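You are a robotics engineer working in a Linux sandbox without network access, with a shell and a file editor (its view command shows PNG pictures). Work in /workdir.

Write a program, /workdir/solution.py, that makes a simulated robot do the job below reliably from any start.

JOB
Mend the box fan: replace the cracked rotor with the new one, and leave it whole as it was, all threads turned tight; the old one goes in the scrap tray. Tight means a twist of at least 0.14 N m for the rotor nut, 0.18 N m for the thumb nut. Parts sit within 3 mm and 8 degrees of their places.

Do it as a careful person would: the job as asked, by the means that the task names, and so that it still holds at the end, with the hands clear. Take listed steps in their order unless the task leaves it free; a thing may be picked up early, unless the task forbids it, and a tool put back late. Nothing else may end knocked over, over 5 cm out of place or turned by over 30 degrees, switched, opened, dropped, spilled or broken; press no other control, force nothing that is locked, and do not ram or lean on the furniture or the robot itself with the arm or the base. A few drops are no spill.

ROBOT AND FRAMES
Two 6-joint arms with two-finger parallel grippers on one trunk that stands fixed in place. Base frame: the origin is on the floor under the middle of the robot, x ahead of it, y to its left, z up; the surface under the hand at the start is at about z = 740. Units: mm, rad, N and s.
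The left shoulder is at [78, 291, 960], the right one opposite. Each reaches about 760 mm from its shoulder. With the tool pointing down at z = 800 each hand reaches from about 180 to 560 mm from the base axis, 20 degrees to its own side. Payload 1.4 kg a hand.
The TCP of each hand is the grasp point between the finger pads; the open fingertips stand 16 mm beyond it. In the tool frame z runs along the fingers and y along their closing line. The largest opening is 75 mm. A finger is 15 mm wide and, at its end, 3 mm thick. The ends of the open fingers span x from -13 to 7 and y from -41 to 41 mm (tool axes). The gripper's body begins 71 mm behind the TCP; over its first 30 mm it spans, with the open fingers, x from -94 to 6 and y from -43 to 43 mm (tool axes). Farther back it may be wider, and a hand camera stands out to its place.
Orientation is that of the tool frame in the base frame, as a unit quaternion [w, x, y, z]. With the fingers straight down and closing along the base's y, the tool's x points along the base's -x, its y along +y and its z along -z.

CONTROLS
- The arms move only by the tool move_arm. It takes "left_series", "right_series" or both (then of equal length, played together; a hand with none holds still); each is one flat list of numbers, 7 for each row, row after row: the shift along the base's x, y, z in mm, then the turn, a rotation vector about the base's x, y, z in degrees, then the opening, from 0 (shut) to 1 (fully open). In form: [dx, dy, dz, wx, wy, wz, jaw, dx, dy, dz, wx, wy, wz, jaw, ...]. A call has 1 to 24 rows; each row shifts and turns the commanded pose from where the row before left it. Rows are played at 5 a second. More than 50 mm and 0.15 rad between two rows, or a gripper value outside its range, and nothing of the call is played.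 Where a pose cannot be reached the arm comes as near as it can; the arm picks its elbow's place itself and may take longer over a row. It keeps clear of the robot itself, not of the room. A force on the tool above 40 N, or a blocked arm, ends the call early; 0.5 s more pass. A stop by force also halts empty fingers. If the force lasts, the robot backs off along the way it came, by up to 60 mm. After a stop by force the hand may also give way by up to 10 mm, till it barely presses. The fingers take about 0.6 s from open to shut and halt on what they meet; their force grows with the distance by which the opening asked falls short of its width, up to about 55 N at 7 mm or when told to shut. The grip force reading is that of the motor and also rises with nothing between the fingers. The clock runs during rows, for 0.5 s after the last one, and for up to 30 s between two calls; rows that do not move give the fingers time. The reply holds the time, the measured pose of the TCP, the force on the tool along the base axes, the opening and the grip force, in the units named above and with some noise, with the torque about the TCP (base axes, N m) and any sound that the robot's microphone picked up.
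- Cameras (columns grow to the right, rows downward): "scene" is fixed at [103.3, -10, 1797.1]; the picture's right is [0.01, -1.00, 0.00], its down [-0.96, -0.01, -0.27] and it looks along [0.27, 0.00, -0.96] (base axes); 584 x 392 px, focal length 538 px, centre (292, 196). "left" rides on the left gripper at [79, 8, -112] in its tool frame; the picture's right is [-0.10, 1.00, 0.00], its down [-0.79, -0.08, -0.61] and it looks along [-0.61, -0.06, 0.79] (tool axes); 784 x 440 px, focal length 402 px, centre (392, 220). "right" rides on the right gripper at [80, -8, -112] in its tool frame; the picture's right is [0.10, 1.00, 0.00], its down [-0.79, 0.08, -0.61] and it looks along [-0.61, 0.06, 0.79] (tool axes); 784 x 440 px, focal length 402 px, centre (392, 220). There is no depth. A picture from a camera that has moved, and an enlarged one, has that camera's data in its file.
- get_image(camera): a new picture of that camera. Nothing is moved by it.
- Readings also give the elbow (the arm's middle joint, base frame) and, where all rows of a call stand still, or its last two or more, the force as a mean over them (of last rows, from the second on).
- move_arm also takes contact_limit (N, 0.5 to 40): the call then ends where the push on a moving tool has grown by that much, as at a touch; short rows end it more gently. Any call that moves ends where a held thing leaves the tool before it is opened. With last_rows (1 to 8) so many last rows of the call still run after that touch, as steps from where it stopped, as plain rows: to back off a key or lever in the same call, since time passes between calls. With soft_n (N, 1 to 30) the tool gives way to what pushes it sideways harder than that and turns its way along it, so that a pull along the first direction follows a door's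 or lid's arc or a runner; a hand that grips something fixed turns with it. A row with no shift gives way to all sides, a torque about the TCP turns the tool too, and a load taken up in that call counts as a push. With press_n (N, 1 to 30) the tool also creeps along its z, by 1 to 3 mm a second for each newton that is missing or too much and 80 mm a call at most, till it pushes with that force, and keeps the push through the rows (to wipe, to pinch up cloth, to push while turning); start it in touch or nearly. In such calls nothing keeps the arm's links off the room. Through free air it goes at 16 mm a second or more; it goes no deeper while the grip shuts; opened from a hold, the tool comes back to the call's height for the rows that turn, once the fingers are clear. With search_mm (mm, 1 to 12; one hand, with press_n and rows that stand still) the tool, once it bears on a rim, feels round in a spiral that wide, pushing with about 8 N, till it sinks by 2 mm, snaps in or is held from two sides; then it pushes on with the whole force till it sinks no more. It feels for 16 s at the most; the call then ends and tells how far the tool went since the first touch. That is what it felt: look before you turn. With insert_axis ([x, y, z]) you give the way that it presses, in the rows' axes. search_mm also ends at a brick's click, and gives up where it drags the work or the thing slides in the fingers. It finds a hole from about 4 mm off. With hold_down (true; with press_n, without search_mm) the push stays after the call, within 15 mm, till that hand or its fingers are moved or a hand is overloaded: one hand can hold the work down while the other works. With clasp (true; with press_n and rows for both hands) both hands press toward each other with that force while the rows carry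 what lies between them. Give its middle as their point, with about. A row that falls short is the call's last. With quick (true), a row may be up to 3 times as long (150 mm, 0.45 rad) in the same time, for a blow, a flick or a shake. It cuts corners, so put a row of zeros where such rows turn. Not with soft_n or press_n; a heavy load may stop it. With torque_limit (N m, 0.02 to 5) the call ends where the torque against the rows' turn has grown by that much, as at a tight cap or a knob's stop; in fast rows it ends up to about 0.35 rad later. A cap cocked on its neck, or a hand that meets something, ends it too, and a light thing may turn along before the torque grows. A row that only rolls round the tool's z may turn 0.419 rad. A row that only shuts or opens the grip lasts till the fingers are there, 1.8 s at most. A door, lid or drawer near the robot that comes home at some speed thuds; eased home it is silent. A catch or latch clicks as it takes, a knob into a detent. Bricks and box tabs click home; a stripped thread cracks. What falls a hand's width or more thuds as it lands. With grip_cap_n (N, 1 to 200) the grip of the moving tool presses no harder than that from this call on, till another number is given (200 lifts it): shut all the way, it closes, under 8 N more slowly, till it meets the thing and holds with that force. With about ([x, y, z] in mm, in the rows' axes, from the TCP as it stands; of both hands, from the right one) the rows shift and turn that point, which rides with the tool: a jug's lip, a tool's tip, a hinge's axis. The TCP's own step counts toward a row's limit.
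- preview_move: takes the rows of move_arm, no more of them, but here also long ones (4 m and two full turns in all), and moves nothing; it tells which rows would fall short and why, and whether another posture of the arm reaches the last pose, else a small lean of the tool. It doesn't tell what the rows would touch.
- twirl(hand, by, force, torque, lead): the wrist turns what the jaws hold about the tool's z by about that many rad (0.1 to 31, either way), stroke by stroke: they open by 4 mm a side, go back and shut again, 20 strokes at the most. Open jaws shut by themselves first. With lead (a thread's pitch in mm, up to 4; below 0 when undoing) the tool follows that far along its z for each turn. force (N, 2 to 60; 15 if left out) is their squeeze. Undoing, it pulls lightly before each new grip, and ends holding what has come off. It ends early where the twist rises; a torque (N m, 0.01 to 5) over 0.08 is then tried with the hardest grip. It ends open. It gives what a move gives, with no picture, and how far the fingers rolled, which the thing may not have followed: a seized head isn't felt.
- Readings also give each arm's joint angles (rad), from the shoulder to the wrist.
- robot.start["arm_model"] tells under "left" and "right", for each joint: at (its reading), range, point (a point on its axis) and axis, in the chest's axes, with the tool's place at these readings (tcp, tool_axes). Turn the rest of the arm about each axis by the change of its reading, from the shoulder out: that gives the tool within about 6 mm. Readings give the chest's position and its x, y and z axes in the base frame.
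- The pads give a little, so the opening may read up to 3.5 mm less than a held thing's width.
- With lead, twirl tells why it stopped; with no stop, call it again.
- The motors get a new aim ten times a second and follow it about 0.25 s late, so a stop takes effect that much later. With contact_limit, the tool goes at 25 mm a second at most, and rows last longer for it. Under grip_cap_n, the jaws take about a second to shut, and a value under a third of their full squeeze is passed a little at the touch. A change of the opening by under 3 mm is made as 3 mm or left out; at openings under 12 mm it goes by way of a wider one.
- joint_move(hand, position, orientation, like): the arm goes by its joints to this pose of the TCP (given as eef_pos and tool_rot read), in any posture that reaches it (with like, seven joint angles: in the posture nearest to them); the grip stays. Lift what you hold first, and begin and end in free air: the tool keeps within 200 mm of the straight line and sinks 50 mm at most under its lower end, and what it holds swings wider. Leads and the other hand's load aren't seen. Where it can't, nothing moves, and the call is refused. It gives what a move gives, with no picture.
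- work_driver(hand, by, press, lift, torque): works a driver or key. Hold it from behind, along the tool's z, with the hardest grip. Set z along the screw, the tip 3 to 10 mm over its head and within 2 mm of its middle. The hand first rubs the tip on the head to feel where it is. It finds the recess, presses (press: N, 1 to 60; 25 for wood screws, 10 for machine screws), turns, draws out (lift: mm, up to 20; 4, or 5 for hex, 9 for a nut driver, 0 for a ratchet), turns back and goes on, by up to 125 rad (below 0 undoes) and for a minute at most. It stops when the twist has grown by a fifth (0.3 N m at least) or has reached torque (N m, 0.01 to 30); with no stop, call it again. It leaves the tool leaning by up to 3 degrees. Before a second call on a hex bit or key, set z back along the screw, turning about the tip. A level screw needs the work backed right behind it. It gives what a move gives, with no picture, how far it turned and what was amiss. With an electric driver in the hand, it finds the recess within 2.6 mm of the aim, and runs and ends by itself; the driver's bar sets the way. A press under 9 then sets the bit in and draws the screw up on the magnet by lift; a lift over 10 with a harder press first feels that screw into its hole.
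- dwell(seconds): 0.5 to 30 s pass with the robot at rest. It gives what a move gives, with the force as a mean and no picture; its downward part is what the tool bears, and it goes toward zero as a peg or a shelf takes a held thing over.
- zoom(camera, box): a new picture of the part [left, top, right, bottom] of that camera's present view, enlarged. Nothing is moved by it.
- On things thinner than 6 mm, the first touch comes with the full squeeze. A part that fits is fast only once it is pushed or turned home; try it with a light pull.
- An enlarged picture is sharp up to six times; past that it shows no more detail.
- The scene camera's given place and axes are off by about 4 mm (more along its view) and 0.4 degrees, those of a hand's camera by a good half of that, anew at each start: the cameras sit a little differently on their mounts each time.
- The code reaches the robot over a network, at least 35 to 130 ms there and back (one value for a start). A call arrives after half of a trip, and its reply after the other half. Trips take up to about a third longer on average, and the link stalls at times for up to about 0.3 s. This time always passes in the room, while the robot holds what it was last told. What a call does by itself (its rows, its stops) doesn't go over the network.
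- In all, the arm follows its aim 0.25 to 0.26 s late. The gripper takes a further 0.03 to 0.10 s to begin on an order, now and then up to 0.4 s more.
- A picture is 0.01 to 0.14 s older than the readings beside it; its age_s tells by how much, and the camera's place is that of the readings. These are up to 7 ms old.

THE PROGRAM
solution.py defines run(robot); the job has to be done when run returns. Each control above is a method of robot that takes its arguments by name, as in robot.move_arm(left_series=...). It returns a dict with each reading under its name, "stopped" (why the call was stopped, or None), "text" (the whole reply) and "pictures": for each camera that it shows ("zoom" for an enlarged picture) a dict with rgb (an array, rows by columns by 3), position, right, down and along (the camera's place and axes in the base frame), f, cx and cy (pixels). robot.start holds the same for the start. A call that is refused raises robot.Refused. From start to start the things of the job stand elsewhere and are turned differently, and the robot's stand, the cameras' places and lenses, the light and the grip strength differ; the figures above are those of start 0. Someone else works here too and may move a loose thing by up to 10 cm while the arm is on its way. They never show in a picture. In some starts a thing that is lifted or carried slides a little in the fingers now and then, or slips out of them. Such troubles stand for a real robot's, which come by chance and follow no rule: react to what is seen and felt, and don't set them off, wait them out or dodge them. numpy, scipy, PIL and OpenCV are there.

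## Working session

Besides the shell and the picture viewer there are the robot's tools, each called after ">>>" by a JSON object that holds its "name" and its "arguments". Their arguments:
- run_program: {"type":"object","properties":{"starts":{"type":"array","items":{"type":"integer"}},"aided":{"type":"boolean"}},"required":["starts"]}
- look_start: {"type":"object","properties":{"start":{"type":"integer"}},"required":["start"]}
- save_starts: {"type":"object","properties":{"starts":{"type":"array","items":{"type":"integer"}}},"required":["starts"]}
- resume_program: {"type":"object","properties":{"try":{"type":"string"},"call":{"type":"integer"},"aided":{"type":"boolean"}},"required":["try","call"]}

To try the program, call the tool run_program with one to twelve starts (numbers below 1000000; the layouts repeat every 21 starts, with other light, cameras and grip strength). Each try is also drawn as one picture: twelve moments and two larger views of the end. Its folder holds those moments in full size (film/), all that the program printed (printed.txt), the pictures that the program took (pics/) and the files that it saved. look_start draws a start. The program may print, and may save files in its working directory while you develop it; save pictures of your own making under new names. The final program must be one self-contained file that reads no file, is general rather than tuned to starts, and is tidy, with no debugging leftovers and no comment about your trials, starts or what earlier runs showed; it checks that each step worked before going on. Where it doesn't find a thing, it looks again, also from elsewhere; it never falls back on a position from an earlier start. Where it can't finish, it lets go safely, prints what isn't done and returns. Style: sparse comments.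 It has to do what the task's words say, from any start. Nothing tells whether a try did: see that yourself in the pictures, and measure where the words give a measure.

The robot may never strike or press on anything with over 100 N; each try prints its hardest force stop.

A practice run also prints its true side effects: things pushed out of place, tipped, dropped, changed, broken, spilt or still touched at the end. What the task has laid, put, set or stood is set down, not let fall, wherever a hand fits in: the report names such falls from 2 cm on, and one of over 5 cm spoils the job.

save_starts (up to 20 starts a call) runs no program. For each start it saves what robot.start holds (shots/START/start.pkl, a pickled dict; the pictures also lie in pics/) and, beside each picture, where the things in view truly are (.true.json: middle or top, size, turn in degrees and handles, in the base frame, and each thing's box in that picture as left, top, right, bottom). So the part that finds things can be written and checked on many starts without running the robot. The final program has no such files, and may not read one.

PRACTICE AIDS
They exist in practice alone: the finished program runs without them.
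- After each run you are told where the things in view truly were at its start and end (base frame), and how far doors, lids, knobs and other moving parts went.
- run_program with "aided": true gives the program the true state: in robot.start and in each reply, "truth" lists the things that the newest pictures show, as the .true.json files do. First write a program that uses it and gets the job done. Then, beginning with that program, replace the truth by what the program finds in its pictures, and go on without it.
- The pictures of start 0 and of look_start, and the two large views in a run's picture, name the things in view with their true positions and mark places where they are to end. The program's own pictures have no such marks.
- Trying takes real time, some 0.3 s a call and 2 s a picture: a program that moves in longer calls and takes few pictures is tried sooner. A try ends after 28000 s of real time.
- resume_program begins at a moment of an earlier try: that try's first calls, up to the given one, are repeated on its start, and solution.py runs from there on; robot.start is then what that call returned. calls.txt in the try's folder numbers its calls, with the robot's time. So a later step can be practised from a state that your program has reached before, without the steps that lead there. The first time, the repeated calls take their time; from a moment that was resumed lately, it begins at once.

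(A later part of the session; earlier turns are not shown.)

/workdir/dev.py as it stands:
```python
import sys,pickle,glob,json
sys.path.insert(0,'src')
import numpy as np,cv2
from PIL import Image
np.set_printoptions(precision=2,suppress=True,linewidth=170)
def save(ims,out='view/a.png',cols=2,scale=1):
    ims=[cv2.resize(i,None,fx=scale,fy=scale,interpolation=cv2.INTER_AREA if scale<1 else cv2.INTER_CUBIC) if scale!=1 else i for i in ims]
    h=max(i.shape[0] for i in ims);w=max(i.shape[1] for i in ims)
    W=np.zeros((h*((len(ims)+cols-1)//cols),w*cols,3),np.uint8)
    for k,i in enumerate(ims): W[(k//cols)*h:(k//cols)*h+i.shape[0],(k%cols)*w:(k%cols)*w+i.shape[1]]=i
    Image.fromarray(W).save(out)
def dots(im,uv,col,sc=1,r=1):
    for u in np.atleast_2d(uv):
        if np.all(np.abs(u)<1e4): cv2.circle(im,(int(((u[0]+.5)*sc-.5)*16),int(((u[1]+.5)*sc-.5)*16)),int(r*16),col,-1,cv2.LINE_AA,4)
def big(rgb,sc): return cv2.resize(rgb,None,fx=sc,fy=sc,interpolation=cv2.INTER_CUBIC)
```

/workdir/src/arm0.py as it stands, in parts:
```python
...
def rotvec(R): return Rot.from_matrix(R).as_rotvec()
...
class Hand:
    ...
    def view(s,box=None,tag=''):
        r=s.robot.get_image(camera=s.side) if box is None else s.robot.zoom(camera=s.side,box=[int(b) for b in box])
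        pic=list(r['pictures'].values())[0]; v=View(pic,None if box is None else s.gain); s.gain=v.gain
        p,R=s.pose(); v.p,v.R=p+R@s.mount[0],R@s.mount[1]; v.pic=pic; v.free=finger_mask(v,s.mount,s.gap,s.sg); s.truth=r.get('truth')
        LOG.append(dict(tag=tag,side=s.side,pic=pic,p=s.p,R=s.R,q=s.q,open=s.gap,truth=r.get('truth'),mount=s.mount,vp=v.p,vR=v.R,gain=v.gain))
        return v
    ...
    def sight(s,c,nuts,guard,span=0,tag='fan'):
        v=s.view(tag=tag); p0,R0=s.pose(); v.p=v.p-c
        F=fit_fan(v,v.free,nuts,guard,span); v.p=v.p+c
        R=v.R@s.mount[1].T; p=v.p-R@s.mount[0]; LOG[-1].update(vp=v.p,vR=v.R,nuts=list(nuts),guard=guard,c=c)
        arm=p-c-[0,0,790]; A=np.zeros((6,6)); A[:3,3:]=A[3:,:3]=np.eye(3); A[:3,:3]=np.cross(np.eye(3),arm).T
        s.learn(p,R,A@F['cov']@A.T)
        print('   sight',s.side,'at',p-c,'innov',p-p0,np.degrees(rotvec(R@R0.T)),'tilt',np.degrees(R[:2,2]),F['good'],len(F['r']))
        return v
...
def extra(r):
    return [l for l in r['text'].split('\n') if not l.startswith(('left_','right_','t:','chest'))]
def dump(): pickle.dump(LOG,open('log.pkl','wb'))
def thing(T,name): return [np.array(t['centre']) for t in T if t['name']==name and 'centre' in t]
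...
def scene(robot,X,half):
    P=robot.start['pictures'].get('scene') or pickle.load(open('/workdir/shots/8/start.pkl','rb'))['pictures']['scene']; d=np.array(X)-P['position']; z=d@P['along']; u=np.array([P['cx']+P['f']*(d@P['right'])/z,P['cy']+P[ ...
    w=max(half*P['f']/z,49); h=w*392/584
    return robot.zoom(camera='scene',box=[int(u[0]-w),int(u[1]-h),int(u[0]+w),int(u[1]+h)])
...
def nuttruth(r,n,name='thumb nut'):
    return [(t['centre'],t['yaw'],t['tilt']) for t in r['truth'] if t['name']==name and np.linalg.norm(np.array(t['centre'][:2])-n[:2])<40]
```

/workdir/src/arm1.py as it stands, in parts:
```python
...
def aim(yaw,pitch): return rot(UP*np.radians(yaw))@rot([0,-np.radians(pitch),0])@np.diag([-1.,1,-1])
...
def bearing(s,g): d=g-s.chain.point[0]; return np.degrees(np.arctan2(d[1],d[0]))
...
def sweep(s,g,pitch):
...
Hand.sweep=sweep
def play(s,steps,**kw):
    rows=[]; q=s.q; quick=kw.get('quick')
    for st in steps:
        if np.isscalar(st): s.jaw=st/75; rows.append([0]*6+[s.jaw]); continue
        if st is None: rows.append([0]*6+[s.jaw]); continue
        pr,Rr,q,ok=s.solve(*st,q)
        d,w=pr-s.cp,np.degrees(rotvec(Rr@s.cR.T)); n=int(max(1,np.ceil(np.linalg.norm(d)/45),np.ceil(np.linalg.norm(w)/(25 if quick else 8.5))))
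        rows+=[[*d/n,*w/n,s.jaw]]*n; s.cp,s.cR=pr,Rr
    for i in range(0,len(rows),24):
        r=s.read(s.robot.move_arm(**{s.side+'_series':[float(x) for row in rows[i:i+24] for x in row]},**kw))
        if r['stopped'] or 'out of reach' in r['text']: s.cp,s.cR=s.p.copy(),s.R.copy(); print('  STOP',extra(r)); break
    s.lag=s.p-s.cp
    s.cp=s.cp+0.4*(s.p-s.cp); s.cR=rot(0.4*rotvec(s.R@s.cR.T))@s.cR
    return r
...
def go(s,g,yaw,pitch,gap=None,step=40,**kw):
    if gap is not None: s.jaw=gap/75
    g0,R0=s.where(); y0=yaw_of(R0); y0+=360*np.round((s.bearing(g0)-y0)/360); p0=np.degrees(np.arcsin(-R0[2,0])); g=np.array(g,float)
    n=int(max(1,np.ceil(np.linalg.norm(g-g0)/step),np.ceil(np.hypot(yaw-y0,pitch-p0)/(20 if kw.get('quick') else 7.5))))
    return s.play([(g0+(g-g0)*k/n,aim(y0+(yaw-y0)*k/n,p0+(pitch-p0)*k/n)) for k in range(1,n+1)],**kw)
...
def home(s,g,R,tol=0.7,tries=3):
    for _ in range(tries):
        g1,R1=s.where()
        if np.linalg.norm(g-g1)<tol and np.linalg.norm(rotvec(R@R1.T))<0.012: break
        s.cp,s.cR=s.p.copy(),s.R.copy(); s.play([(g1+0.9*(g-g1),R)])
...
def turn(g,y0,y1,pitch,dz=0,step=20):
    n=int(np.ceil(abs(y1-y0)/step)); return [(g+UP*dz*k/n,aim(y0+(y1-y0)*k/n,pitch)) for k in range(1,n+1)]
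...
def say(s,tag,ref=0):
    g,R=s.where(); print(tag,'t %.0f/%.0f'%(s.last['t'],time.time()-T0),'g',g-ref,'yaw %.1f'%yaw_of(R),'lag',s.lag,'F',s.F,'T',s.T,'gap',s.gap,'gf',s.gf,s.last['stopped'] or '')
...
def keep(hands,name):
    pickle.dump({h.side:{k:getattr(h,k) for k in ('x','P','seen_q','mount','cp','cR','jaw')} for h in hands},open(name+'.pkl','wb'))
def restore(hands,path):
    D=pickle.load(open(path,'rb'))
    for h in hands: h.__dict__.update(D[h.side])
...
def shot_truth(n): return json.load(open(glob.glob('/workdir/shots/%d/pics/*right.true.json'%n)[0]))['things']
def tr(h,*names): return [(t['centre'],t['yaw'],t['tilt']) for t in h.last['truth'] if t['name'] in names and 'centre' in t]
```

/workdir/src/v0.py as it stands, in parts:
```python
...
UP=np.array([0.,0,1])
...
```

>>> {"name": "resume_program", "arguments": {"try": "015_start8", "call": 316, "aided": true}}

```text
start 8: the program crashed; ended at 571 s after 5 calls; force stops 0; side effects: none; picture: runs/016_start8/film.png
truly, at the start (base frame, mm): new rotor middle [370.0, 128.0, 751.0], turned -102.0 degrees; wire guard middle [358.0, -90.0, 807.0], turned -90.0 degrees; rotor nut middle [358.0, -90.0, 792.0], turned -90.0 degrees; thumb nut middle [301.0, -33.0, 813.0], turned -90.0 degrees; thumb nut middle [415.0, -33.0, 813.0], turned -90.0 degrees; thumb nut middle [301.0, -147.0, 813.0], turned -90.0 degrees; thumb nut middle [415.0, -147.0, 813.0], turned -90.0 degrees; cracked rotor middle [358.0, -90.0, 773.0], turned -90.0 degrees; scrap tray top [418.0, -390.0, 744.0], turned -90.0 degrees; box fan case middle [358.0, -90.0, 781.0], turned -90.0 degrees; scrap tray middle [418.0, -390.0, 757.0], turned -90.0 degrees; box fan leaflet middle [629.0,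 19.0, 873.0], turned -86.0 degrees
truly, at the end (base frame, mm): new rotor middle [359.0, -90.0, 773.0], turned -121.0 degrees; wire guard middle [249.0, -374.0, 747.0], turned -90.0 degrees; rotor nut middle [227.0, -175.0, 747.0], turned 153.0 degrees; thumb nut middle [261.0, -241.0, 750.0], turned -13.0 degrees; thumb nut middle [306.0, -243.0, 750.0], turned -6.0 degrees; cracked rotor middle [419.0, -387.0, 755.0], turned -125.0 degrees; box fan case middle [359.0, -90.0, 781.0], turned -90.0 degrees; scrap tray middle [418.0, -390.0, 757.0], turned -90.0 degrees; box fan leaflet middle [629.0, 19.0, 873.0], turned -86.0 degrees
Traceback (most recent call last):
  File "solution.py", line 413, in run
    s=np.array([227.4,-175,0.]); h.go(s+[10,0,800],mid,15); h.go(s+[0,0,790],90,15); h.view(tag='nut'); h.view([294,40,490,150],tag='z'); scene(robot,[150,-200,800],250)
                                                                                                                                          ~~~~~^^^^^^^^^^^^^^^^^^^^^^^^^^
  File "solution.py", line 319, in scene
    return robot.zoom(camera='scene',box=[int(u[0]-w),int(u[1]-h),int(u[0]+w),int(u[1]+h)])
           ~~~~~~~~~~^^^^^^^^^^^^^^^^^^^^^^^^^^^^^^^^^^^^^^^^^^^^^^^^^^^^^^^^^^^^^^^^^^^^^^
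Refused: 657 is not a number from 0 to 584
```

```bash
cd /workdir && tail -1 runs/016_start8/calls.txt; head -c 1500 runs/016_start8/printed.txt; python3 -c "
from dev import *
A=pickle.load(open('runs/016_start8/log.pkl','rb'))
ims=[l['pic']['rgb'] for l in A]
ims+=[np.array(Image.open(f).convert('RGB')) for f in sorted(glob.glob('runs/016_start8/pics/*zoom.png')) if Image.open(f).size[0]==584]
save(ims,scale=0.8)
"
```

```text
320 571.0 s zoom
Traceback (most recent call last):
  File "solution.py", line 413, in run
    s=np.array([227.4,-175,0.]); h.go(s+[10,0,800],mid,15); h.go(s+[0,0,790],90,15); h.view(tag='nut'); h.view([294,40,490,150],tag='z'); scene(robot,[150,-200,800],250)
                                                                                                                                          ~~~~~^^^^^^^^^^^^^^^^^^^^^^^^^^
  File "solution.py", line 319, in scene
    return robot.zoom(camera='scene',box=[int(u[0]-w),int(u[1]-h),int(u[0]+w),int(u[1]+h)])
           ~~~~~~~~~~^^^^^^^^^^^^^^^^^^^^^^^^^^^^^^^^^^^^^^^^^^^^^^^^^^^^^^^^^^^^^^^^^^^^^^
Refused: 657 is not a number from 0 to 584
```

View /workdir/view/a.png

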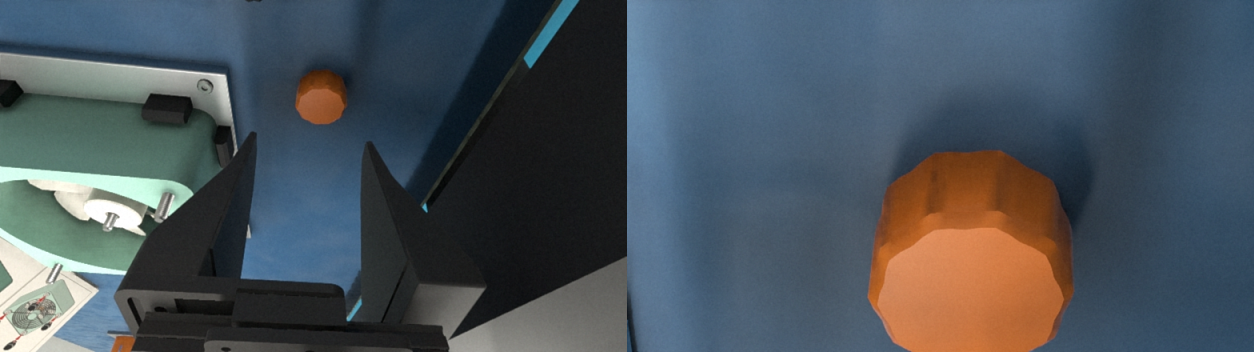

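```bash
cd /workdir && sed -i "s/scene(robot,\[150,-200,800\],250)/robot.get_image(camera='scene')/" src/exp.py && cat src/v0.py src/arm0.py src/arm1.py src/exp.py > solution.py
```

```text
(no output)
```

>>> {"name": "resume_program", "arguments": {"try": "015_start8", "call": 316, "aided": true}}

```text
start 8: the program ran to its end; ended at 635 s after 30 calls; force stops 0; side effects: bf spinner is still touched; picture: runs/017_start8/film.png
truly, at the start (base frame, mm): new rotor middle [370.0, 128.0, 751.0], turned -102.0 degrees; wire guard middle [358.0, -90.0, 807.0], turned -90.0 degrees; rotor nut middle [358.0, -90.0, 792.0], turned -90.0 degrees; thumb nut middle [301.0, -33.0, 813.0], turned -90.0 degrees; thumb nut middle [415.0, -33.0, 813.0], turned -90.0 degrees; thumb nut middle [301.0, -147.0, 813.0], turned -90.0 degrees; thumb nut middle [415.0, -147.0, 813.0], turned -90.0 degrees; cracked rotor middle [358.0, -90.0, 773.0], turned -90.0 degrees; scrap tray top [418.0, -390.0, 744.0], turned -90.0 degrees; box fan case middle [358.0, -90.0, 781.0], turned -90.0 degrees; scrap tray middle [418.0, -390.0, 757.0], turned -90.0 degrees; box fan leaflet middle [629.0, 19.0, 873.0], turned -86.0 degrees
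truly, at the end (base frame, mm): new rotor middle [357.0, -90.0, 773.0], turned -121.0 degrees; wire guard middle [249.0, -374.0, 747.0], turned -90.0 degrees; rotor nut middle [357.0, -89.0, 793.0], turned -7.0 degrees; thumb nut middle [350.0, -243.0, 750.0], turned -35.0 degrees; thumb nut middle [394.0, -243.0, 750.0], turned -26.0 degrees; thumb nut middle [261.0, -241.0, 750.0], turned -13.0 degrees; thumb nut middle [306.0, -243.0, 750.0], turned -6.0 degrees; cracked rotor middle [419.0, -387.0, 755.0], turned -125.0 degrees; box fan case middle [357.0, -89.0, 781.0], turned -90.0 degrees; box fan leaflet middle [629.0, 19.0, 873.0], turned -86.0 degrees; scrap tray middle [418.0, -390.0, 757.0], turned -90.0 degrees
 gap 26.2 gf 35.6 
[([359.0, -90.0, 801.0], 98.0, 2), ([359.0, -90.0, 781.0], -90.0, 0)]
down t 584/35 g [-0.81  1.26 -0.66] yaw 34.9 lag [-0.75  1.21 -0.71] F [2.1 0.7 4.6] T [0.12 0.13 0.02] gap 25.8 gf 34.4 
[([359.0, -90.0, 798.0], 98.0, 0), ([359.0, -90.0, 781.0], -90.0, 0)]
down t 585/37 g [-0.49  0.76 -0.65] yaw 34.8 lag [-0.44  0.72  0.29] F [2.2 1.7 4.7] T [ 0.1   0.13 -0.01] gap 25.8 gf 34.7 
[([359.0, -90.0, 798.0], 98.0, 0), ([359.0, -90.0, 781.0], -90.0, 0)]
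down t 585/40 g [-1.1   1.48 -0.96] yaw 35.2 lag [-1.04  1.42  0.99] F [2.2 1.  6. ] T [ 0.09  0.16 -0.05] gap 25.8 gf 34.4 
[([359.0, -90.0, 798.0], 98.0, 0), ([359.0, -90.0, 781.0], -90.0, 0)]
   108.0632631462555 [([359.0, -90.0, 798.0], -10.0, 0)]
turn t 593/58 g [-1.86  1.11 -0.88] yaw -72.4 lag [-1.74  1.05 -0.91] F [-5.7 -2.6  0.7] T [ 0.13 -0.19  0.03] gap 26.2 gf 39.1 
   324.0632631462555 [([359.0, -90.0, 797.0], 135.0, 0), ([359.0, -91.0, 782.0], -90.0, 0)]
turn t 599/67 g [-1.32  1.39 -0.49] yaw -72.5 lag [-1.24  1.35 -0.51] F [-1.2  1.4 -0.4] T [ 0.07 -0.14  0.07] gap 26.2 gf 35.5 
   540.0632631462555 [([359.0, -90.0, 797.0], -81.0, 1), ([359.0, -90.0, 782.0], -90.0, 1)]
turn t 605/78 g [-1.33  1.88 -0.19] yaw -72.9 lag [-1.24  1.85 -0.2 ] F [1.5 2.6 0.4] T [ 0.1  -0.23  0.02] gap 26.2 gf 39.2 
   756.0632631462555 [([359.0, -90.0, 796.0], 64.0, 0), ([359.0, -90.0, 782.0], -90.0, 0)]
turn t 611/87 g [-2.6   3.22  0.04] yaw -72.6 lag [-2.54  3.05 -0.  ] F [-5.  -1.3 -0.2] T [ 0.1  -0.11  0.03] gap 25.8 gf 39.2 
   972.0632631462555 [([359.0, -90.0, 796.0], -149.0, 0), ([359.0, -90.0, 782.0], -90.0, 0)]
turn t 617/96 g [-2.46  3.76  0.54] yaw -72.8 lag [-2.44  3.56  0.5 ] F [-0.6  6.6  1.1] T [-0.04 -0.25  0.03] gap 26.5 gf 35.1 
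   1188.0632631462554 [([359.0, -91.0, 795.0], 15.0, 0), ([358.0, -91.0, 782.0], -90.0, 0)]
turn t 624/106 g [-3.05  5.05  0.24] yaw -72.5 lag [-2.94  4.86  0.2 ] F [-4.8  2.5  2.3] T [ 0.02 -0.29  0.04] gap 25.8 gf 39.1 
   1404.0632631462554 [([359.0, -91.0, 794.0], -171.0, 0), ([359.0, -91.0, 782.0], -90.0, 0)]
turn t 629/115 g [-3.76  6.71  0.67] yaw -72.9 lag [-3.64  6.46  0.6 ] F [-8.1  1.3  2.4] T [ 0.08 -0.27  0.06] gap 25.5 gf 34.0 
   1620.0632631462554 [([359.0, -91.0, 795.0], 60.0, 1), ([359.0, -91.0, 782.0], -90.0, 1)]
turn t 635/123 g [  5.93 -16.49   0.05] yaw -73.2 lag [  5.76 -15.84   0.2 ] F [-2.9 -3.9  0.7] T [0.   0.   0.05] gap 22.1 gf 0.0 
   1836.0632631462554 [([357.0, -89.0, 793.0], -7.0, 0), ([357.0, -89.0, 781.0], -90.0, 0)]
```

```bash
cd /workdir && tail -1 runs/017_start8/calls.txt; head -c 1500 runs/017_start8/printed.txt; python3 -c "
from dev import *
A=pickle.load(open('runs/017_start8/log.pkl','rb'))
ims=[l['pic']['rgb'] for l in A[2:]]
ims+=[np.array(Image.open(f).convert('RGB')) for f in sorted(glob.glob('runs/017_start8/pics/*scene.png'))]
save(ims,scale=0.8)
"
```

```text
346 635.0 s move_arm
grip t 575/13 g [-0.91  0.42 -0.16] yaw 90.2 lag [-0.82  0.51 -0.09] F [-0.3 -0.2  2. ] T [ 0.    0.03 -0.01] gap 26.2 gf 34.8 
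   sight right at [ -3.74  -0.87 832.3 ] innov [-0.24  1.41  0.67] [ 0.04 -0.07  0.19] tilt [12.17  8.77] 185 197
[([359.0, -91.0, 810.0], 98.0, 2), ([359.0, -90.0, 781.0], -90.0, 0)]
down t 581/29 g [ 0.26 -0.54  7.67] yaw 35.0 lag [ 0.24 -0.5  -0.31] F [0.1 0.  1. ] T [0.01 0.05 0.  ] gap 26.2 gf 34.7 
[([359.0, -91.0, 806.0], 98.0, 2), ([359.0, -90.0, 781.0], -90.0, 0)]
down t 582/30 g [ 0.04 -0.54  4.97] yaw 35.0 lag [ 0.04 -0.49 -0.01] F [-0.1  0.4  1.7] T [-0.01  0.    0.01] gap 26.2 gf 35.4 
[([359.0, -91.0, 803.0], 98.0, 2), ([359.0, -90.0, 781.0], -90.0, 0)]
down t 583/33 g [0.52 0.31 2.29] yaw 35.0 lag [0.55 0.31 0.29] F [-2.4 -1.6  2.2] T [-0.04 -0.03 -0.03] gap 26.2 gf 35.6 
[([359.0, -90.0, 801.0], 98.0, 2), ([359.0, -90.0, 781.0], -90.0, 0)]
down t 584/35 g [-0.81  1.26 -0.66] yaw 34.9 lag [-0.75  1.21 -0.71] F [2.1 0.7 4.6] T [0.12 0.13 0.02] gap 25.8 gf 34.4 
[([359.0, -90.0, 798.0], 98.0, 0), ([359.0, -90.0, 781.0], -90.0, 0)]
down t 585/37 g [-0.49  0.76 -0.65] yaw 34.8 lag [-0.44  0.72  0.29] F [2.2 1.7 4.7] T [ 0.1   0.13 -0.01] gap 25.8 gf 34.7 
[([359.0, -90.0, 798.0], 98.0, 0), ([359.0, -90.0, 781.0], -90.0, 0)]
down t 585/40 g [-1.1   1.48 -0.96] yaw 35.2 lag [-1.04  1.42  0.99] F [2.2 1.  6. ] T [ 0.09  0.16 -0.05] gap 25.8 gf 34.4 
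[([359.0, -90.0, 798.0], 98.0, 0), ([359.0, -90.0, 781.0], -90.0, 0)]
   108.0632631462555 [([
```

View /workdir/view/a.png

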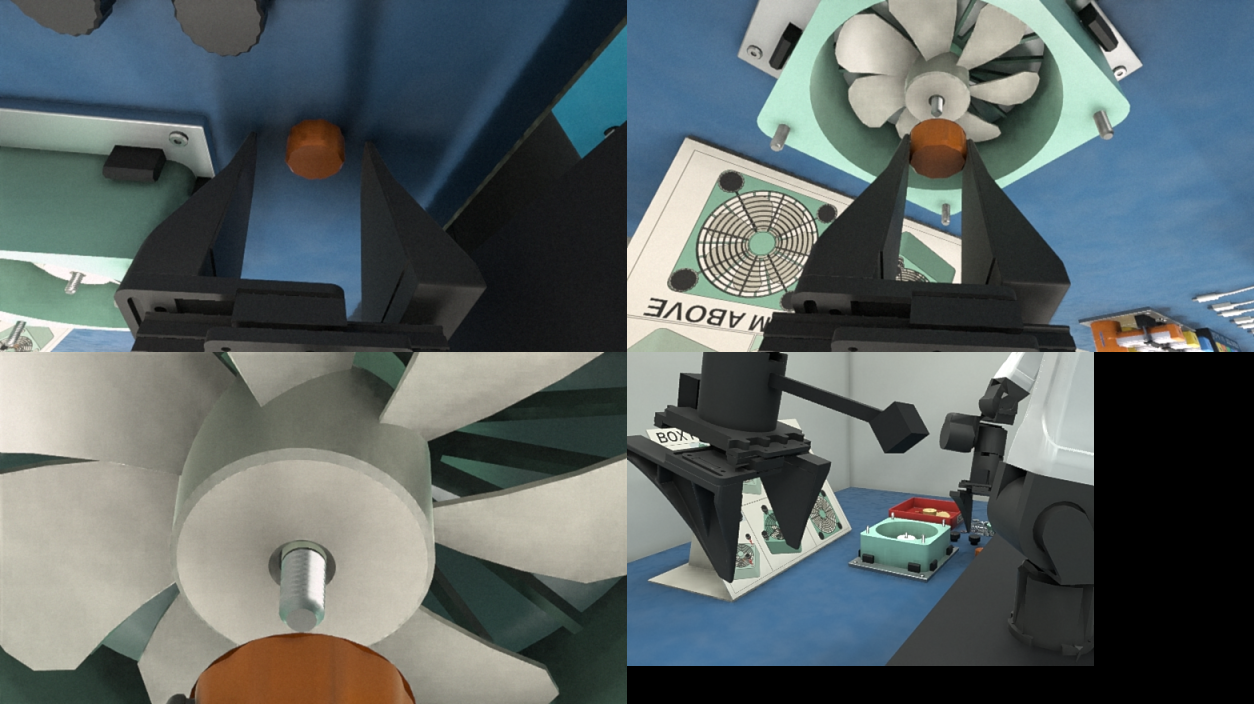

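```bash
cd /workdir
sed -i 's/^def play(s,steps,\*\*kw):/def play(s,steps,sync=0.4,**kw):/; s/s.cp=s.cp+0.4\*(s.p-s.cp); s.cR=rot(0.4\*rotvec/s.cp=s.cp+sync*(s.p-s.cp); s.cR=rot(sync*rotvec/' src/arm1.py
cat > src/exp.py <<'E'
def run(robot):
  try:
    h=Hand(robot,'right'); restore([h],'/workdir/runs/017_start8/t1.pkl')
    c=thing(shot_truth(8),'box fan case')[0]*[1,1,0]
    mid=h.bearing(c); pitch=15; g=c+[0.7,0,798.6]
    y0,y1=h.sweep(g,pitch); done=540
    h.play([37]+turn(g,y0,y1,pitch,0,23)+[None],quick=True,sync=0.8); h.say('free',g)
    for i in range(7):
        dz=-(y1-y0)/360
        h.play([22]+turn(g,y1,y0,pitch,dz,22)+[None,37]+turn(g+UP*dz,y0,y1,pitch,0,22),quick=True,sync=0)
        g=g+UP*dz; done+=y1-y0
        print('lag',h.lag,np.degrees(rotvec(h.R@h.cR.T)),done,tr(h,'rotor nut'))
    h.sight(c,[],False,20); keep([h],'s0')
    cur=y1; h.play([21],sync=0)
    for i in range(80):
        if cur-8<y0:
            h.play([37]+turn(g,cur,y1,pitch,0,23)+[None,21],quick=True,sync=0); cur=y1
        h.play(turn(g,cur,cur-8,pitch,0,8),sync=0); cur-=8; done+=8
        t=tr(h,'rotor nut')[0]
        print('%.0f T %.2f lag %.1f nut %s case %s'%(done,h.T[2],np.degrees(rotvec(h.R@h.cR.T))[2],t[1],tr(h,'box fan case')[0][1]),[e for e in extra(h.last) if 'joints' not in e] or '')
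        if h.T[2]>1.5: break
        if h.T[2]>0.3: n=locals().get('n',0)+1
        if locals().get('n',0)>22: break
  finally: dump()
E
cat src/v0.py src/arm0.py src/arm1.py src/exp.py > solution.py
```

```text
(no output)
```

>>> {"name": "resume_program", "arguments": {"try": "017_start8", "call": 340, "aided": true}}

```text
start 8: the program ran to its end; ended at 718 s after 92 calls; force stops 0; side effects: bf spinner is still touched; picture: runs/018_start8/film.png
truly, at the start (base frame, mm): new rotor middle [370.0, 128.0, 751.0], turned -102.0 degrees; wire guard middle [358.0, -90.0, 807.0], turned -90.0 degrees; rotor nut middle [358.0, -90.0, 792.0], turned -90.0 degrees; thumb nut middle [301.0, -33.0, 813.0], turned -90.0 degrees; thumb nut middle [415.0, -33.0, 813.0], turned -90.0 degrees; thumb nut middle [301.0, -147.0, 813.0], turned -90.0 degrees; thumb nut middle [415.0, -147.0, 813.0], turned -90.0 degrees; cracked rotor middle [358.0, -90.0, 773.0], turned -90.0 degrees; scrap tray top [418.0, -390.0, 744.0], turned -90.0 degrees; box fan case middle [358.0, -90.0, 781.0], turned -90.0 degrees; scrap tray middle [418.0, -390.0, 757.0], turned -90.0 degrees; box fan leaflet middle [629.0, 19.0, 873.0], turned -86.0 degrees
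truly, at the end (base frame, mm): new rotor middle [359.0, -91.0, 773.0], turned -121.0 degrees; wire guard middle [249.0, -374.0, 747.0], turned -90.0 degrees; rotor nut middle [359.0, -91.0, 792.0], turned 96.0 degrees; thumb nut middle [350.0, -243.0, 750.0], turned -35.0 degrees; thumb nut middle [261.0, -241.0, 750.0], turned -13.0 degrees; thumb nut middle [306.0, -243.0, 750.0], turned -6.0 degrees; cracked rotor middle [419.0, -387.0, 755.0], turned -125.0 degrees; box fan case middle [359.0, -91.0, 782.0], turned -90.0 degrees; box fan leaflet middle [629.0, 19.0, 873.0], turned -86.0 degrees; scrap tray middle [418.0, -390.0, 757.0], turned -90.0 degrees
 0.04 lag -2.5 nut -162.0 case -90.0 
2396 T 0.09 lag -2.6 nut -170.0 case -90.0 
2404 T 0.07 lag -2.5 nut -178.0 case -90.0 
2412 T 0.06 lag -2.7 nut 173.0 case -90.0 
2420 T 0.05 lag -2.6 nut 165.0 case -90.0 
2428 T 0.06 lag -2.4 nut 157.0 case -90.0 
2436 T 0.07 lag -2.5 nut 149.0 case -90.0 
2444 T 0.09 lag -2.6 nut 141.0 case -90.0 
2452 T 0.10 lag -2.6 nut 133.0 case -91.0 
2460 T 0.09 lag -2.5 nut 125.0 case -91.0 
2468 T 0.13 lag -2.2 nut 117.0 case -91.0 
2476 T 0.17 lag -1.7 nut 110.0 case -91.0 
2484 T 0.29 lag -1.3 nut 102.0 case -91.0 
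2492 T 0.28 lag -1.9 nut 97.0 case -91.0 
2500 T 0.60 lag 0.1 nut 95.0 case -91.0 
2508 T 0.36 lag -1.4 nut 95.0 case -91.0 
2516 T 0.32 lag -1.7 nut 95.0 case -91.0 
2524 T 0.15 lag -3.2 nut 95.0 case -91.0 
2532 T 0.21 lag -2.6 nut 95.0 case -91.0 
  STOP ["right joints allow a turn about the tool's z of: [3.142, -1.047]", 'stopped in row 1 (right hand): the held thing left the tool; the commanded pose is now the measured one']
2540 T -0.01 lag 0.0 nut 95.0 case -91.0 ['stopped in row 1 (right hand): the held thing left the tool; the commanded pose is now the measured one']
2548 T 0.09 lag -0.2 nut 95.0 case -91.0 
  STOP ["right joints allow a turn about the tool's z of: [2.793, -1.396]", 'stopped in row 1 (right hand): the held thing left the tool; the commanded pose is now the measured one']
2556 T 0.02 lag 0.0 nut 95.0 case -91.0 ['stopped in row 1 (right hand): the held thing left the tool; the commanded pose is now the measured one']
  STOP ["right joints allow a turn about the tool's z of: [2.793, -1.396]", 'stopped in row 1 (right hand): the held thing left the tool; the commanded pose is now the measured one']
2564 T -0.03 lag 0.0 nut 96.0 case -91.0 ['stopped in row 1 (right hand): the held thing left the tool; the commanded pose is now the measured one']
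2572 T 0.07 lag 0.0 nut 96.0 case -91.0 
2580 T 0.09 lag 0.4 nut 96.0 case -91.0 
2588 T 0.08 lag 0.3 nut 96.0 case -91.0 
2596 T 0.07 lag 0.7 nut 96.0 case -91.0 
2604 T 0.10 lag 0.7 nut 96.0 case -91.0 
2612 T 0.02 lag 0.9 nut 96.0 case -90.0 
2620 T 0.11 lag 1.1 nut 96.0 case -90.0 
2628 T 0.06 lag 1.2 nut 96.0 case -90.0 
2636 T 0.05 lag 1.3 nut 96.0 case -90.0 
2644 T 0.09 lag 1.3 nut 96.0 case -90.0 
2652 T 0.06 lag 1.2 nut 96.0 case -90.0 
2660 T 0.06 lag 0.9 nut 96.0 case -90.0 
2668 T 0.08 lag 1.1 nut 96.0 case -90.0 
2676 T 0.10 lag 1.1 nut 96.0 case -90.0 
2684 T 0.02 lag 0.9 nut 96.0 case -90.0 
2692 T 0.03 lag 0.8 nut 96.0 case -90.0
```

```bash
cd /workdir && head -c 1400 runs/018_start8/printed.txt
```

```text
free t 602/37 g [ 1.76 -1.13 -0.09] yaw 142.7 lag [ 1.81 -1.17 -0.21] F [-2.7 -1.2  0.4] T [-0.04 -0.01 -0.02] gap 37.1 gf 0.1 
lag [ 0.01 -0.47 -0.81] [ 0.28  0.07 -0.19] 756.0 [([359.0, -90.0, 796.0], 65.0, 0)]
lag [ 0.11 -0.17  0.59] [ 0.14 -0.   -0.18] 972.0 [([359.0, -90.0, 795.0], -150.0, 0)]
lag [ 0.31 -0.07  0.09] [ 0.15 -0.02 -0.03] 1188.0 [([359.0, -90.0, 794.0], -4.0, 0)]
lag [ 1.11 -0.77 -0.21] [ 0.14 -0.   -0.18] 1404.0 [([359.0, -90.0, 794.0], 141.0, 0)]
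lag [ 0.81 -1.27  0.59] [ 0.17  0.11 -0.17] 1620.0 [([359.0, -90.0, 793.0], -74.0, 0)]
lag [ 0.61 -0.27  0.39] [-0.15  0.21 -0.14] 1836.0 [([359.0, -90.0, 793.0], 72.0, 0)]
lag [0.61 0.23 0.29] [-0.01  0.28 -0.14] 2052.0 [([359.0, -91.0, 792.0], -144.0, 0)]
   sight right at [  5.54  -1.34 803.88] innov [ 0.99  0.86 -0.1 ] [-0.09 -0.34 -0.43] tilt [-11.72   8.92] 196 203
2060 T 0.08 lag 0.5 nut -150.0 case -90.0 
2068 T 0.07 lag 0.2 nut -159.0 case -90.0 
2076 T 0.08 lag 0.5 nut -166.0 case -91.0 
2084 T 0.08 lag 0.4 nut -175.0 case -91.0 
2092 T 0.04 lag 0.5 nut 177.0 case -91.0 
2100 T 0.07 lag 0.3 nut 169.0 case -91.0 
2108 T 0.08 lag 0.4 nut 161.0 case -91.0 
2116 T 0.05 lag 0.6 nut 154.0 case -91.0 
2124 T 0.10 lag 0.5 nut 146.0 case -91.0 
2132 T 0.11 lag 0.7 nut 138.0 case -91.0 
2140 T 0.08 lag 0.5 nut 130.0 case -91.0 
2148 T 0.12 lag 0.7 nut 122.0 case -91.0 
2156 T 0.20 lag 1.0 nut 114.0 case -91.0 
216
```

```bash
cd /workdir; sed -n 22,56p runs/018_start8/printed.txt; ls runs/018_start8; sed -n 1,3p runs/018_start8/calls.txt
```

```text
2156 T 0.20 lag 1.0 nut 114.0 case -91.0 
2164 T 0.27 lag 1.4 nut 107.0 case -91.0 
2172 T 0.30 lag 1.4 nut 99.0 case -91.0 
2180 T 0.52 lag 3.2 nut 95.0 case -91.0 
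2188 T 0.70 lag 4.0 nut 95.0 case -91.0 
2196 T 0.57 lag 2.9 nut 95.0 case -91.0 
2204 T 0.39 lag 2.5 nut 95.0 case -91.0 
2212 T 0.76 lag 3.8 nut 95.0 case -91.0 
2220 T 0.70 lag 3.4 nut 95.0 case -91.0 
2228 T 0.52 lag 2.9 nut 95.0 case -91.0 
2236 T 0.69 lag 3.1 nut 95.0 case -91.0 
2244 T 0.51 lag 2.9 nut 95.0 case -91.0 
2252 T 0.56 lag 2.8 nut 95.0 case -91.0 
2260 T 0.63 lag 3.1 nut 95.0 case -91.0 
2268 T 0.62 lag 3.0 nut 95.0 case -91.0 
  STOP ["right hand out of reach, approached as far as the arm can: row 1 (row 1: the arm can't take that pose from this posture; short by 0.0 mm and 0.052 rad)", "right joints allow a turn about the tool's z of: [0.175, -4.014]"]
  STOP ['right hand out of reach, approached as far as the arm can: row 2 (row 2: joint 6 at its end (1 is at the shoulder); short by 1.0 mm and 0.07 rad)', "right joints allow a turn about the tool's z of: [0.0, -4.189]"]
2276 T 0.45 lag 0.0 nut 95.0 case -91.0 ['right hand out of reach, approached as far as the arm can: row 2 (row 2: joint 6 at its end (1 is at the shoulder); short by 1.0 mm and 0.07 rad)']
  STOP ['right hand out of reach, approached as far as the arm can: row 1 (row 1: joint 6 at its end (1 is at the shoulder); short by 1.0 mm and 0.14 rad)', "right joints allow a turn about the tool's z of: [0.0, -4.189]"]
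2284 T 0.58 lag 0.0 nut 95.0 case -91.0 ['right hand out of reach, approached as far as the arm can: row 1 (row 1: joint 6 at its end (1 is at the shoulder); short by 1.0 mm and 0.14 rad)']
  STOP ['right hand out of reach, approached as far as the arm can: row 1 (row 1: joint 6 at its end (1 is at the shoulder); short by 1.0 mm and 0.14 rad)', "right joints allow a turn about the tool's z of: [0.0, -4.189]"]
2292 T 0.49 lag 0.0 nut 95.0 case -91.0 ['right hand out of reach, approached as far as the arm can: row 1 (row 1: joint 6 at its end (1 is at the shoulder); short by 1.0 mm and 0.14 rad)']
  STOP ['right hand out of reach, approached as far as the arm can: row 1 (row 1: joint 6 at its end (1 is at the shoulder); short by 1.0 mm and 0.14 rad)', "right joints allow a turn about the tool's z of: [0.0, -4.189]"]
2300 T 0.48 lag 0.0 nut 95.0 case -91.0 ['right hand out of reach, approached as far as the arm can: row 1 (row 1: joint 6 at its end (1 is at the shoulder); short by 1.0 mm and 0.14 rad)']
  STOP ['right hand out of reach, approached as far as the arm can: row 1 (row 1: joint 6 at its end (1 is at the shoulder); short by 2.0 mm and 0.14 rad)', "right joints allow a turn about the tool's z of: [0.0, -4.189]"]
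2308 T 0.58 lag 0.0 nut 95.0 case -91.0 ['right hand out of reach, approached as far as the arm can: row 1 (row 1: joint 6 at its end (1 is at the shoulder); short by 2.0 mm and 0.14 rad)']
2316 T -0.10 lag -3.5 nut -91.0 case -90.0 
2324 T 0.05 lag -2.7 nut -98.0 case -90.0 
2332 T 0.10 lag -2.4 nut -106.0 case -90.0 
2340 T 0.07 lag -2.6 nut -114.0 case -90.0 
2348 T 0.10 lag -2.7 nut -122.0 case -90.0 
2356 T 0.12 lag -2.7 nut -130.0 case -90.0 
2364 T 0.05 lag -2.6 nut -138.0 case -90.0 
2372 T 0.10 lag -2.6 nut -146.0 case -90.0 
2380 T 0.10 lag -2.5 nut -154.0 case -90.0 
calls.txt
film
film.png
log.pkl
pics
printed.txt
s0.pkl
solution.py
1 2.9 s move_arm
2 2.9 s get_image
3 5.0 s move_arm
```

```bash
cd /workdir
cat > src/exp.py <<'E'
def run(robot):
  try:
    h=Hand(robot,'right'); restore([h],'/workdir/runs/018_start8/s0.pkl'); h.cp,h.cR=h.p.copy(),h.R.copy()
    c=thing(shot_truth(8),'box fan case')[0]*[1,1,0]
    mid=h.bearing(c); pitch=15
    h.play([42],sync=0); h.play([42]); h.go(c+[0,0,850],mid,pitch,50); h.sight(c,[],False,20)
    s=np.array([249,-374,0.]); h.go(s+[0,0,860],mid,pitch); h.view(tag='g'); h.go(s+[0,0,800],mid,pitch); h.view(tag='g')
    h.go(s+[0,0,775],mid,pitch); h.view(tag='g'); h.view([294,60,490,170],tag='z')
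    g=s+[-2.5,0,751.5]; h.go(g,mid,pitch,step=8); h.home(g,aim(mid,pitch)); h.view(tag='g'); h.play([22]); h.go(s+[0,0,860],mid,pitch); h.view(tag='held'); h.go(c+[0,0,860],mid,pitch)
    h.sight(c,[],False,20,'held'); g=c+[0.7,-0.5,813.2]; h.go(g+UP*22,mid,pitch); h.sight(c,[],False,0,'held'); h.home(g+UP*22,aim(mid,pitch)); print(tr(h,'wire guard','box fan case'))
    t=np.array(tr(h,'wire guard')[0][0])-tr(h,'box fan case')[0][0]; g[:2]-=t[:2]; h.home(g+UP*20,aim(mid,pitch)); h.sight(c,[],False,0,'held'); print(tr(h,'wire guard','box fan case')); keep([h],'s0')
    for dz in (16,13,10,6,2,0,-1):
        h.go(g+UP*dz,mid,pitch,step=3,contact_limit=10,sync=0); h.say('down',g); print(tr(h,'wire guard','box fan case'))
        if h.last['stopped']: return
    h.play([50]); h.go(g+UP*40,mid,pitch); h.sight(c,[],True); print(tr(h,'wire guard','box fan case'))
    s=np.array([306,-243,0.]); h.go(s+[0,0,855],0,pitch,42); h.view(tag='n'); h.go(s+[0,0,780],0,pitch); h.view(tag='n'); h.view([294,60,490,170],tag='z')
    g=s+[-1,0,753]; h.go(g,0,pitch,step=8); h.home(g,aim(0,pitch)); h.view(tag='n'); h.view([294,100,490,210],tag='z'); h.play([20]); h.go(s+[0,0,850],0,pitch); h.view([294,100,490,210],tag='z')
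    n=c+[57.7,-57.5,0]; mid=h.bearing(n); h.go(n+[0,0,850],mid,pitch); h.sight(c,[],True,20); g=n+[0,0,823]; h.home(g+UP*12,aim(mid,pitch)); h.view([294,100,490,210],tag='z'); print(nuttruth(h.last,n),tr(h,'box fan case'))
    for dz in (6,3,0,-1):
        h.go(g+UP*dz,mid,pitch,step=3,contact_limit=10,sync=0); h.say('down',g); print(nuttruth(h.last,n))
        if h.last['stopped']: return
    y0,y1=h.sweep(g,pitch); done=mid-y0
    h.play(turn(g,mid,y0,pitch,-0.3,22)+[None,35]+turn(g,y0,y1,pitch,0,22),quick=True,sync=0); g=g-UP*0.3
    for i in range(9):
        dz=-(y1-y0)/360
        h.play([20]+turn(g,y1,y0,pitch,dz,22)+[None,35]+turn(g+UP*dz,y0,y1,pitch,0,22),quick=True,sync=0.3)
        g=g+UP*dz; done+=y1-y0
        print('lag',h.lag,done,nuttruth(h.last,n))
        if i%3==0: h.sight(c,[],True); h.view([294,100,490,210],tag='z')
    keep([h],'s1'); cur=y1; h.play([20],sync=0); k=0
    for i in range(26):
        h.play(turn(g,cur,cur-8,pitch,0,8),sync=0); cur-=8; done+=8
        print('%.0f T %.2f lag %.1f nut %s gf %.0f'%(done,h.T[2],np.degrees(rotvec(h.R@h.cR.T))[2],nuttruth(h.last,n)[0][1],h.gf),[e for e in extra(h.last) if 'joints' not in e] or '')
        k+=h.T[2]>0.3
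        if k>7: break
  finally: dump()
E
cat src/v0.py src/arm0.py src/arm1.py src/exp.py > solution.py
```

```text
(no output)
```

>>> {"name": "resume_program", "arguments": {"try": "018_start8", "call": 367, "aided": true}}

```text
start 8: the program ran to its end; ended at 678 s after 29 calls; force stops 0; side effects: bf guard is still touched; picture: runs/019_start8/film.png
truly, at the start (base frame, mm): new rotor middle [370.0, 128.0, 751.0], turned -102.0 degrees; wire guard middle [358.0, -90.0, 807.0], turned -90.0 degrees; rotor nut middle [358.0, -90.0, 792.0], turned -90.0 degrees; thumb nut middle [301.0, -33.0, 813.0], turned -90.0 degrees; thumb nut middle [415.0, -33.0, 813.0], turned -90.0 degrees; thumb nut middle [301.0, -147.0, 813.0], turned -90.0 degrees; thumb nut middle [415.0, -147.0, 813.0], turned -90.0 degrees; cracked rotor middle [358.0, -90.0, 773.0], turned -90.0 degrees; scrap tray top [418.0, -390.0, 744.0], turned -90.0 degrees; box fan case middle [358.0, -90.0, 781.0], turned -90.0 degrees; scrap tray middle [418.0, -390.0, 757.0], turned -90.0 degrees; box fan leaflet middle [629.0, 19.0, 873.0], turned -86.0 degrees
truly, at the end (base frame, mm): new rotor middle [358.0, -90.0, 773.0], turned -122.0 degrees; wire guard middle [359.0, -92.0, 822.0], turned -94.0 degrees; rotor nut middle [358.0, -90.0, 792.0], turned 95.0 degrees; thumb nut middle [261.0, -241.0, 750.0], turned -13.0 degrees; thumb nut middle [306.0, -243.0, 750.0], turned -6.0 degrees; cracked rotor middle [419.0, -387.0, 755.0], turned -125.0 degrees; box fan case middle [358.0, -90.0, 781.0], turned -91.0 degrees; box fan leaflet middle [629.0, 19.0, 873.0], turned -86.0 degrees; scrap tray middle [418.0, -390.0, 757.0], turned -90.0 degrees
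   sight right at [ -2.34  -3.39 859.52] innov [-0.03 -0.32 -0.47] [-0.53  0.24  0.5 ] tilt [12.51  7.61] 167 184
  STOP ["right hand out of reach, approached as far as the arm can: row 3 (row 3: the arm would meet the robot's body; short by 7.0 mm and 0.0 rad)", "right joints allow a turn about the tool's z of: [0.0, -1.047]"]
  STOP ["right hand out of reach, approached as far as the arm can: row 1 (row 1: the arm would meet the robot's body; short by 6.0 mm and 0.017 rad)", "right joints allow a turn about the tool's z of: [0.0, -1.047]"]
  STOP ["right hand out of reach, approached as far as the arm can: row 1 (row 1: the arm would meet the robot's body; short by 6.0 mm and 0.017 rad)", "right joints allow a turn about the tool's z of: [0.0, -1.047]"]
  STOP ["right hand out of reach, approached as far as the arm can: row 1 (row 1: the arm would meet the robot's body; short by 5.0 mm and 0.017 rad)", "right joints allow a turn about the tool's z of: [0.0, -1.047]"]
   sight right at [ -2.39  -0.83 868.75] innov [-0.63  0.51  0.87] [-0.23  0.11  0.24] tilt [12.01  8.52] 115 154
   sight right at [ -2.03  -1.31 845.29] innov [0.42 0.68 0.36] [-0.59 -0.19 -0.38] tilt [12.26  8.01] 121 165
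[([357.0, -92.0, 823.0], -93.0, 1), ([358.0, -90.0, 781.0], -91.0, 0)]
   sight right at [ -1.02  -1.64 843.56] innov [-0.01  0.38  0.3 ] [-0.5  -0.2  -0.21] tilt [12.44  7.9 ] 130 167
[([359.0, -92.0, 822.0], -94.0, 0), ([358.0, -90.0, 781.0], -91.0, 0)]
  STOP ["right joints allow a turn about the tool's z of: [2.094, -2.094]", "stopped in row 2 (right hand): the force on the tool changed by as much as was asked; the commanded pose now lies on the row's line, as far along as the tool got"]
down t 678/101 g [ 0.86 -1.41 21.23] yaw 35.1 lag [0. 0. 0.] F [-3.1 -1.7  0.6] T [-0.12 -0.1  -0.04] gap 27.9 gf 57.0 stopped in row 2 (right hand): the force on the tool changed by as much as was asked; the commanded pose now lies on the row's line, as far along as the tool got
[([359.0, -92.0, 822.0], -94.0, 0), ([358.0, -90.0, 781.0], -91.0, 0)]
```

```bash
cd /workdir && grep -v sight runs/019_start8/printed.txt | head -32 | cut -c1-170
```

```text
  STOP ["right hand out of reach, approached as far as the arm can: row 3 (row 3: the arm would meet the robot's body; short by 7.0 mm and 0.0 rad)", "right joints allow 
  STOP ["right hand out of reach, approached as far as the arm can: row 1 (row 1: the arm would meet the robot's body; short by 6.0 mm and 0.017 rad)", "right joints allo
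  STOP ["right hand out of reach, approached as far as the arm can: row 1 (row 1: the arm would meet the robot's body; short by 6.0 mm and 0.017 rad)", "right joints allo
  STOP ["right hand out of reach, approached as far as the arm can: row 1 (row 1: the arm would meet the robot's body; short by 5.0 mm and 0.017 rad)", "right joints allo
[([357.0, -92.0, 823.0], -93.0, 1), ([358.0, -90.0, 781.0], -91.0, 0)]
[([359.0, -92.0, 822.0], -94.0, 0), ([358.0, -90.0, 781.0], -91.0, 0)]
  STOP ["right joints allow a turn about the tool's z of: [2.094, -2.094]", "stopped in row 2 (right hand): the force on the tool changed by as much as was asked; the com
down t 678/101 g [ 0.86 -1.41 21.23] yaw 35.1 lag [0. 0. 0.] F [-3.1 -1.7  0.6] T [-0.12 -0.1  -0.04] gap 27.9 gf 57.0 stopped in row 2 (right hand): the force on the too
[([359.0, -92.0, 822.0], -94.0, 0), ([358.0, -90.0, 781.0], -91.0, 0)]
```

```bash
cd /workdir && cat runs/019_start8/calls.txt | tail -29 | tr '\n' ';'; python3 -c "
from dev import *
A=pickle.load(open('runs/019_start8/log.pkl','rb'))
for i,l in enumerate(A): print(i,l['tag'],l['p'],[(t['centre'],t['yaw'],t['tilt']) for t in l['truth'] if t['name']=='wire guard'])
save([A[i]['pic']['rgb'] for i in (1,3,5,6,7,9)])
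"
```

```text
368 657.6 s move_arm;369 658.3 s move_arm;370 659.7 s move_arm;371 659.8 s get_image;372 662.1 s move_arm;373 662.2 s get_image;374 663.2 s move_arm;375 663.2 s get_image;376 664.1 s move_arm;377 664.2 s get_image;378 664.2 s zoom;379 665.4 s move_arm;380 666.2 s move_arm;381 667.0 s move_arm;382 667.7 s move_arm;383 667.8 s get_image;384 669.3 s move_arm;385 670.5 s move_arm;386 670.5 s get_image;387 672.8 s move_arm;388 672.8 s get_image;389 673.7 s move_arm;390 673.8 s get_image;391 674.6 s move_arm;392 675.4 s move_arm;393 676.2 s move_arm;394 676.9 s move_arm;395 677.0 s get_image;396 678.4 s move_arm;0 fan [359.8 -92.9 860. ] [([249.0, -374.0, 747.0], -90.0, 0)]
1 g [ 247.5 -376.2  869.5] [([249.0, -374.0, 747.0], -90.0, 0)]
2 g [ 247.2 -374.7  810.5] [([249.0, -374.0, 747.0], -90.0, 0)]
3 g [ 246.4 -373.6  784. ] [([249.0, -374.0, 747.0], -90.0, 0)]
4 z [ 246.4 -373.6  784. ] [([249.0, -374.0, 747.0], -90.0, 0)]
5 g [ 244.6 -374.2  768.2] [([249.0, -374.0, 747.0], -90.0, 0)]
6 held [ 243.7 -374.   868.6] [([245.0, -372.0, 848.0], -92.0, 0)]
7 held [360.7 -90.6 868.6] [([358.0, -90.0, 847.0], -93.0, 1)]
8 held [360.6 -91.6 845.2] [([358.0, -92.0, 823.0], -93.0, 1)]
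9 held [361.5 -91.6 843.3] [([359.0, -92.0, 822.0], -94.0, 0)]
```

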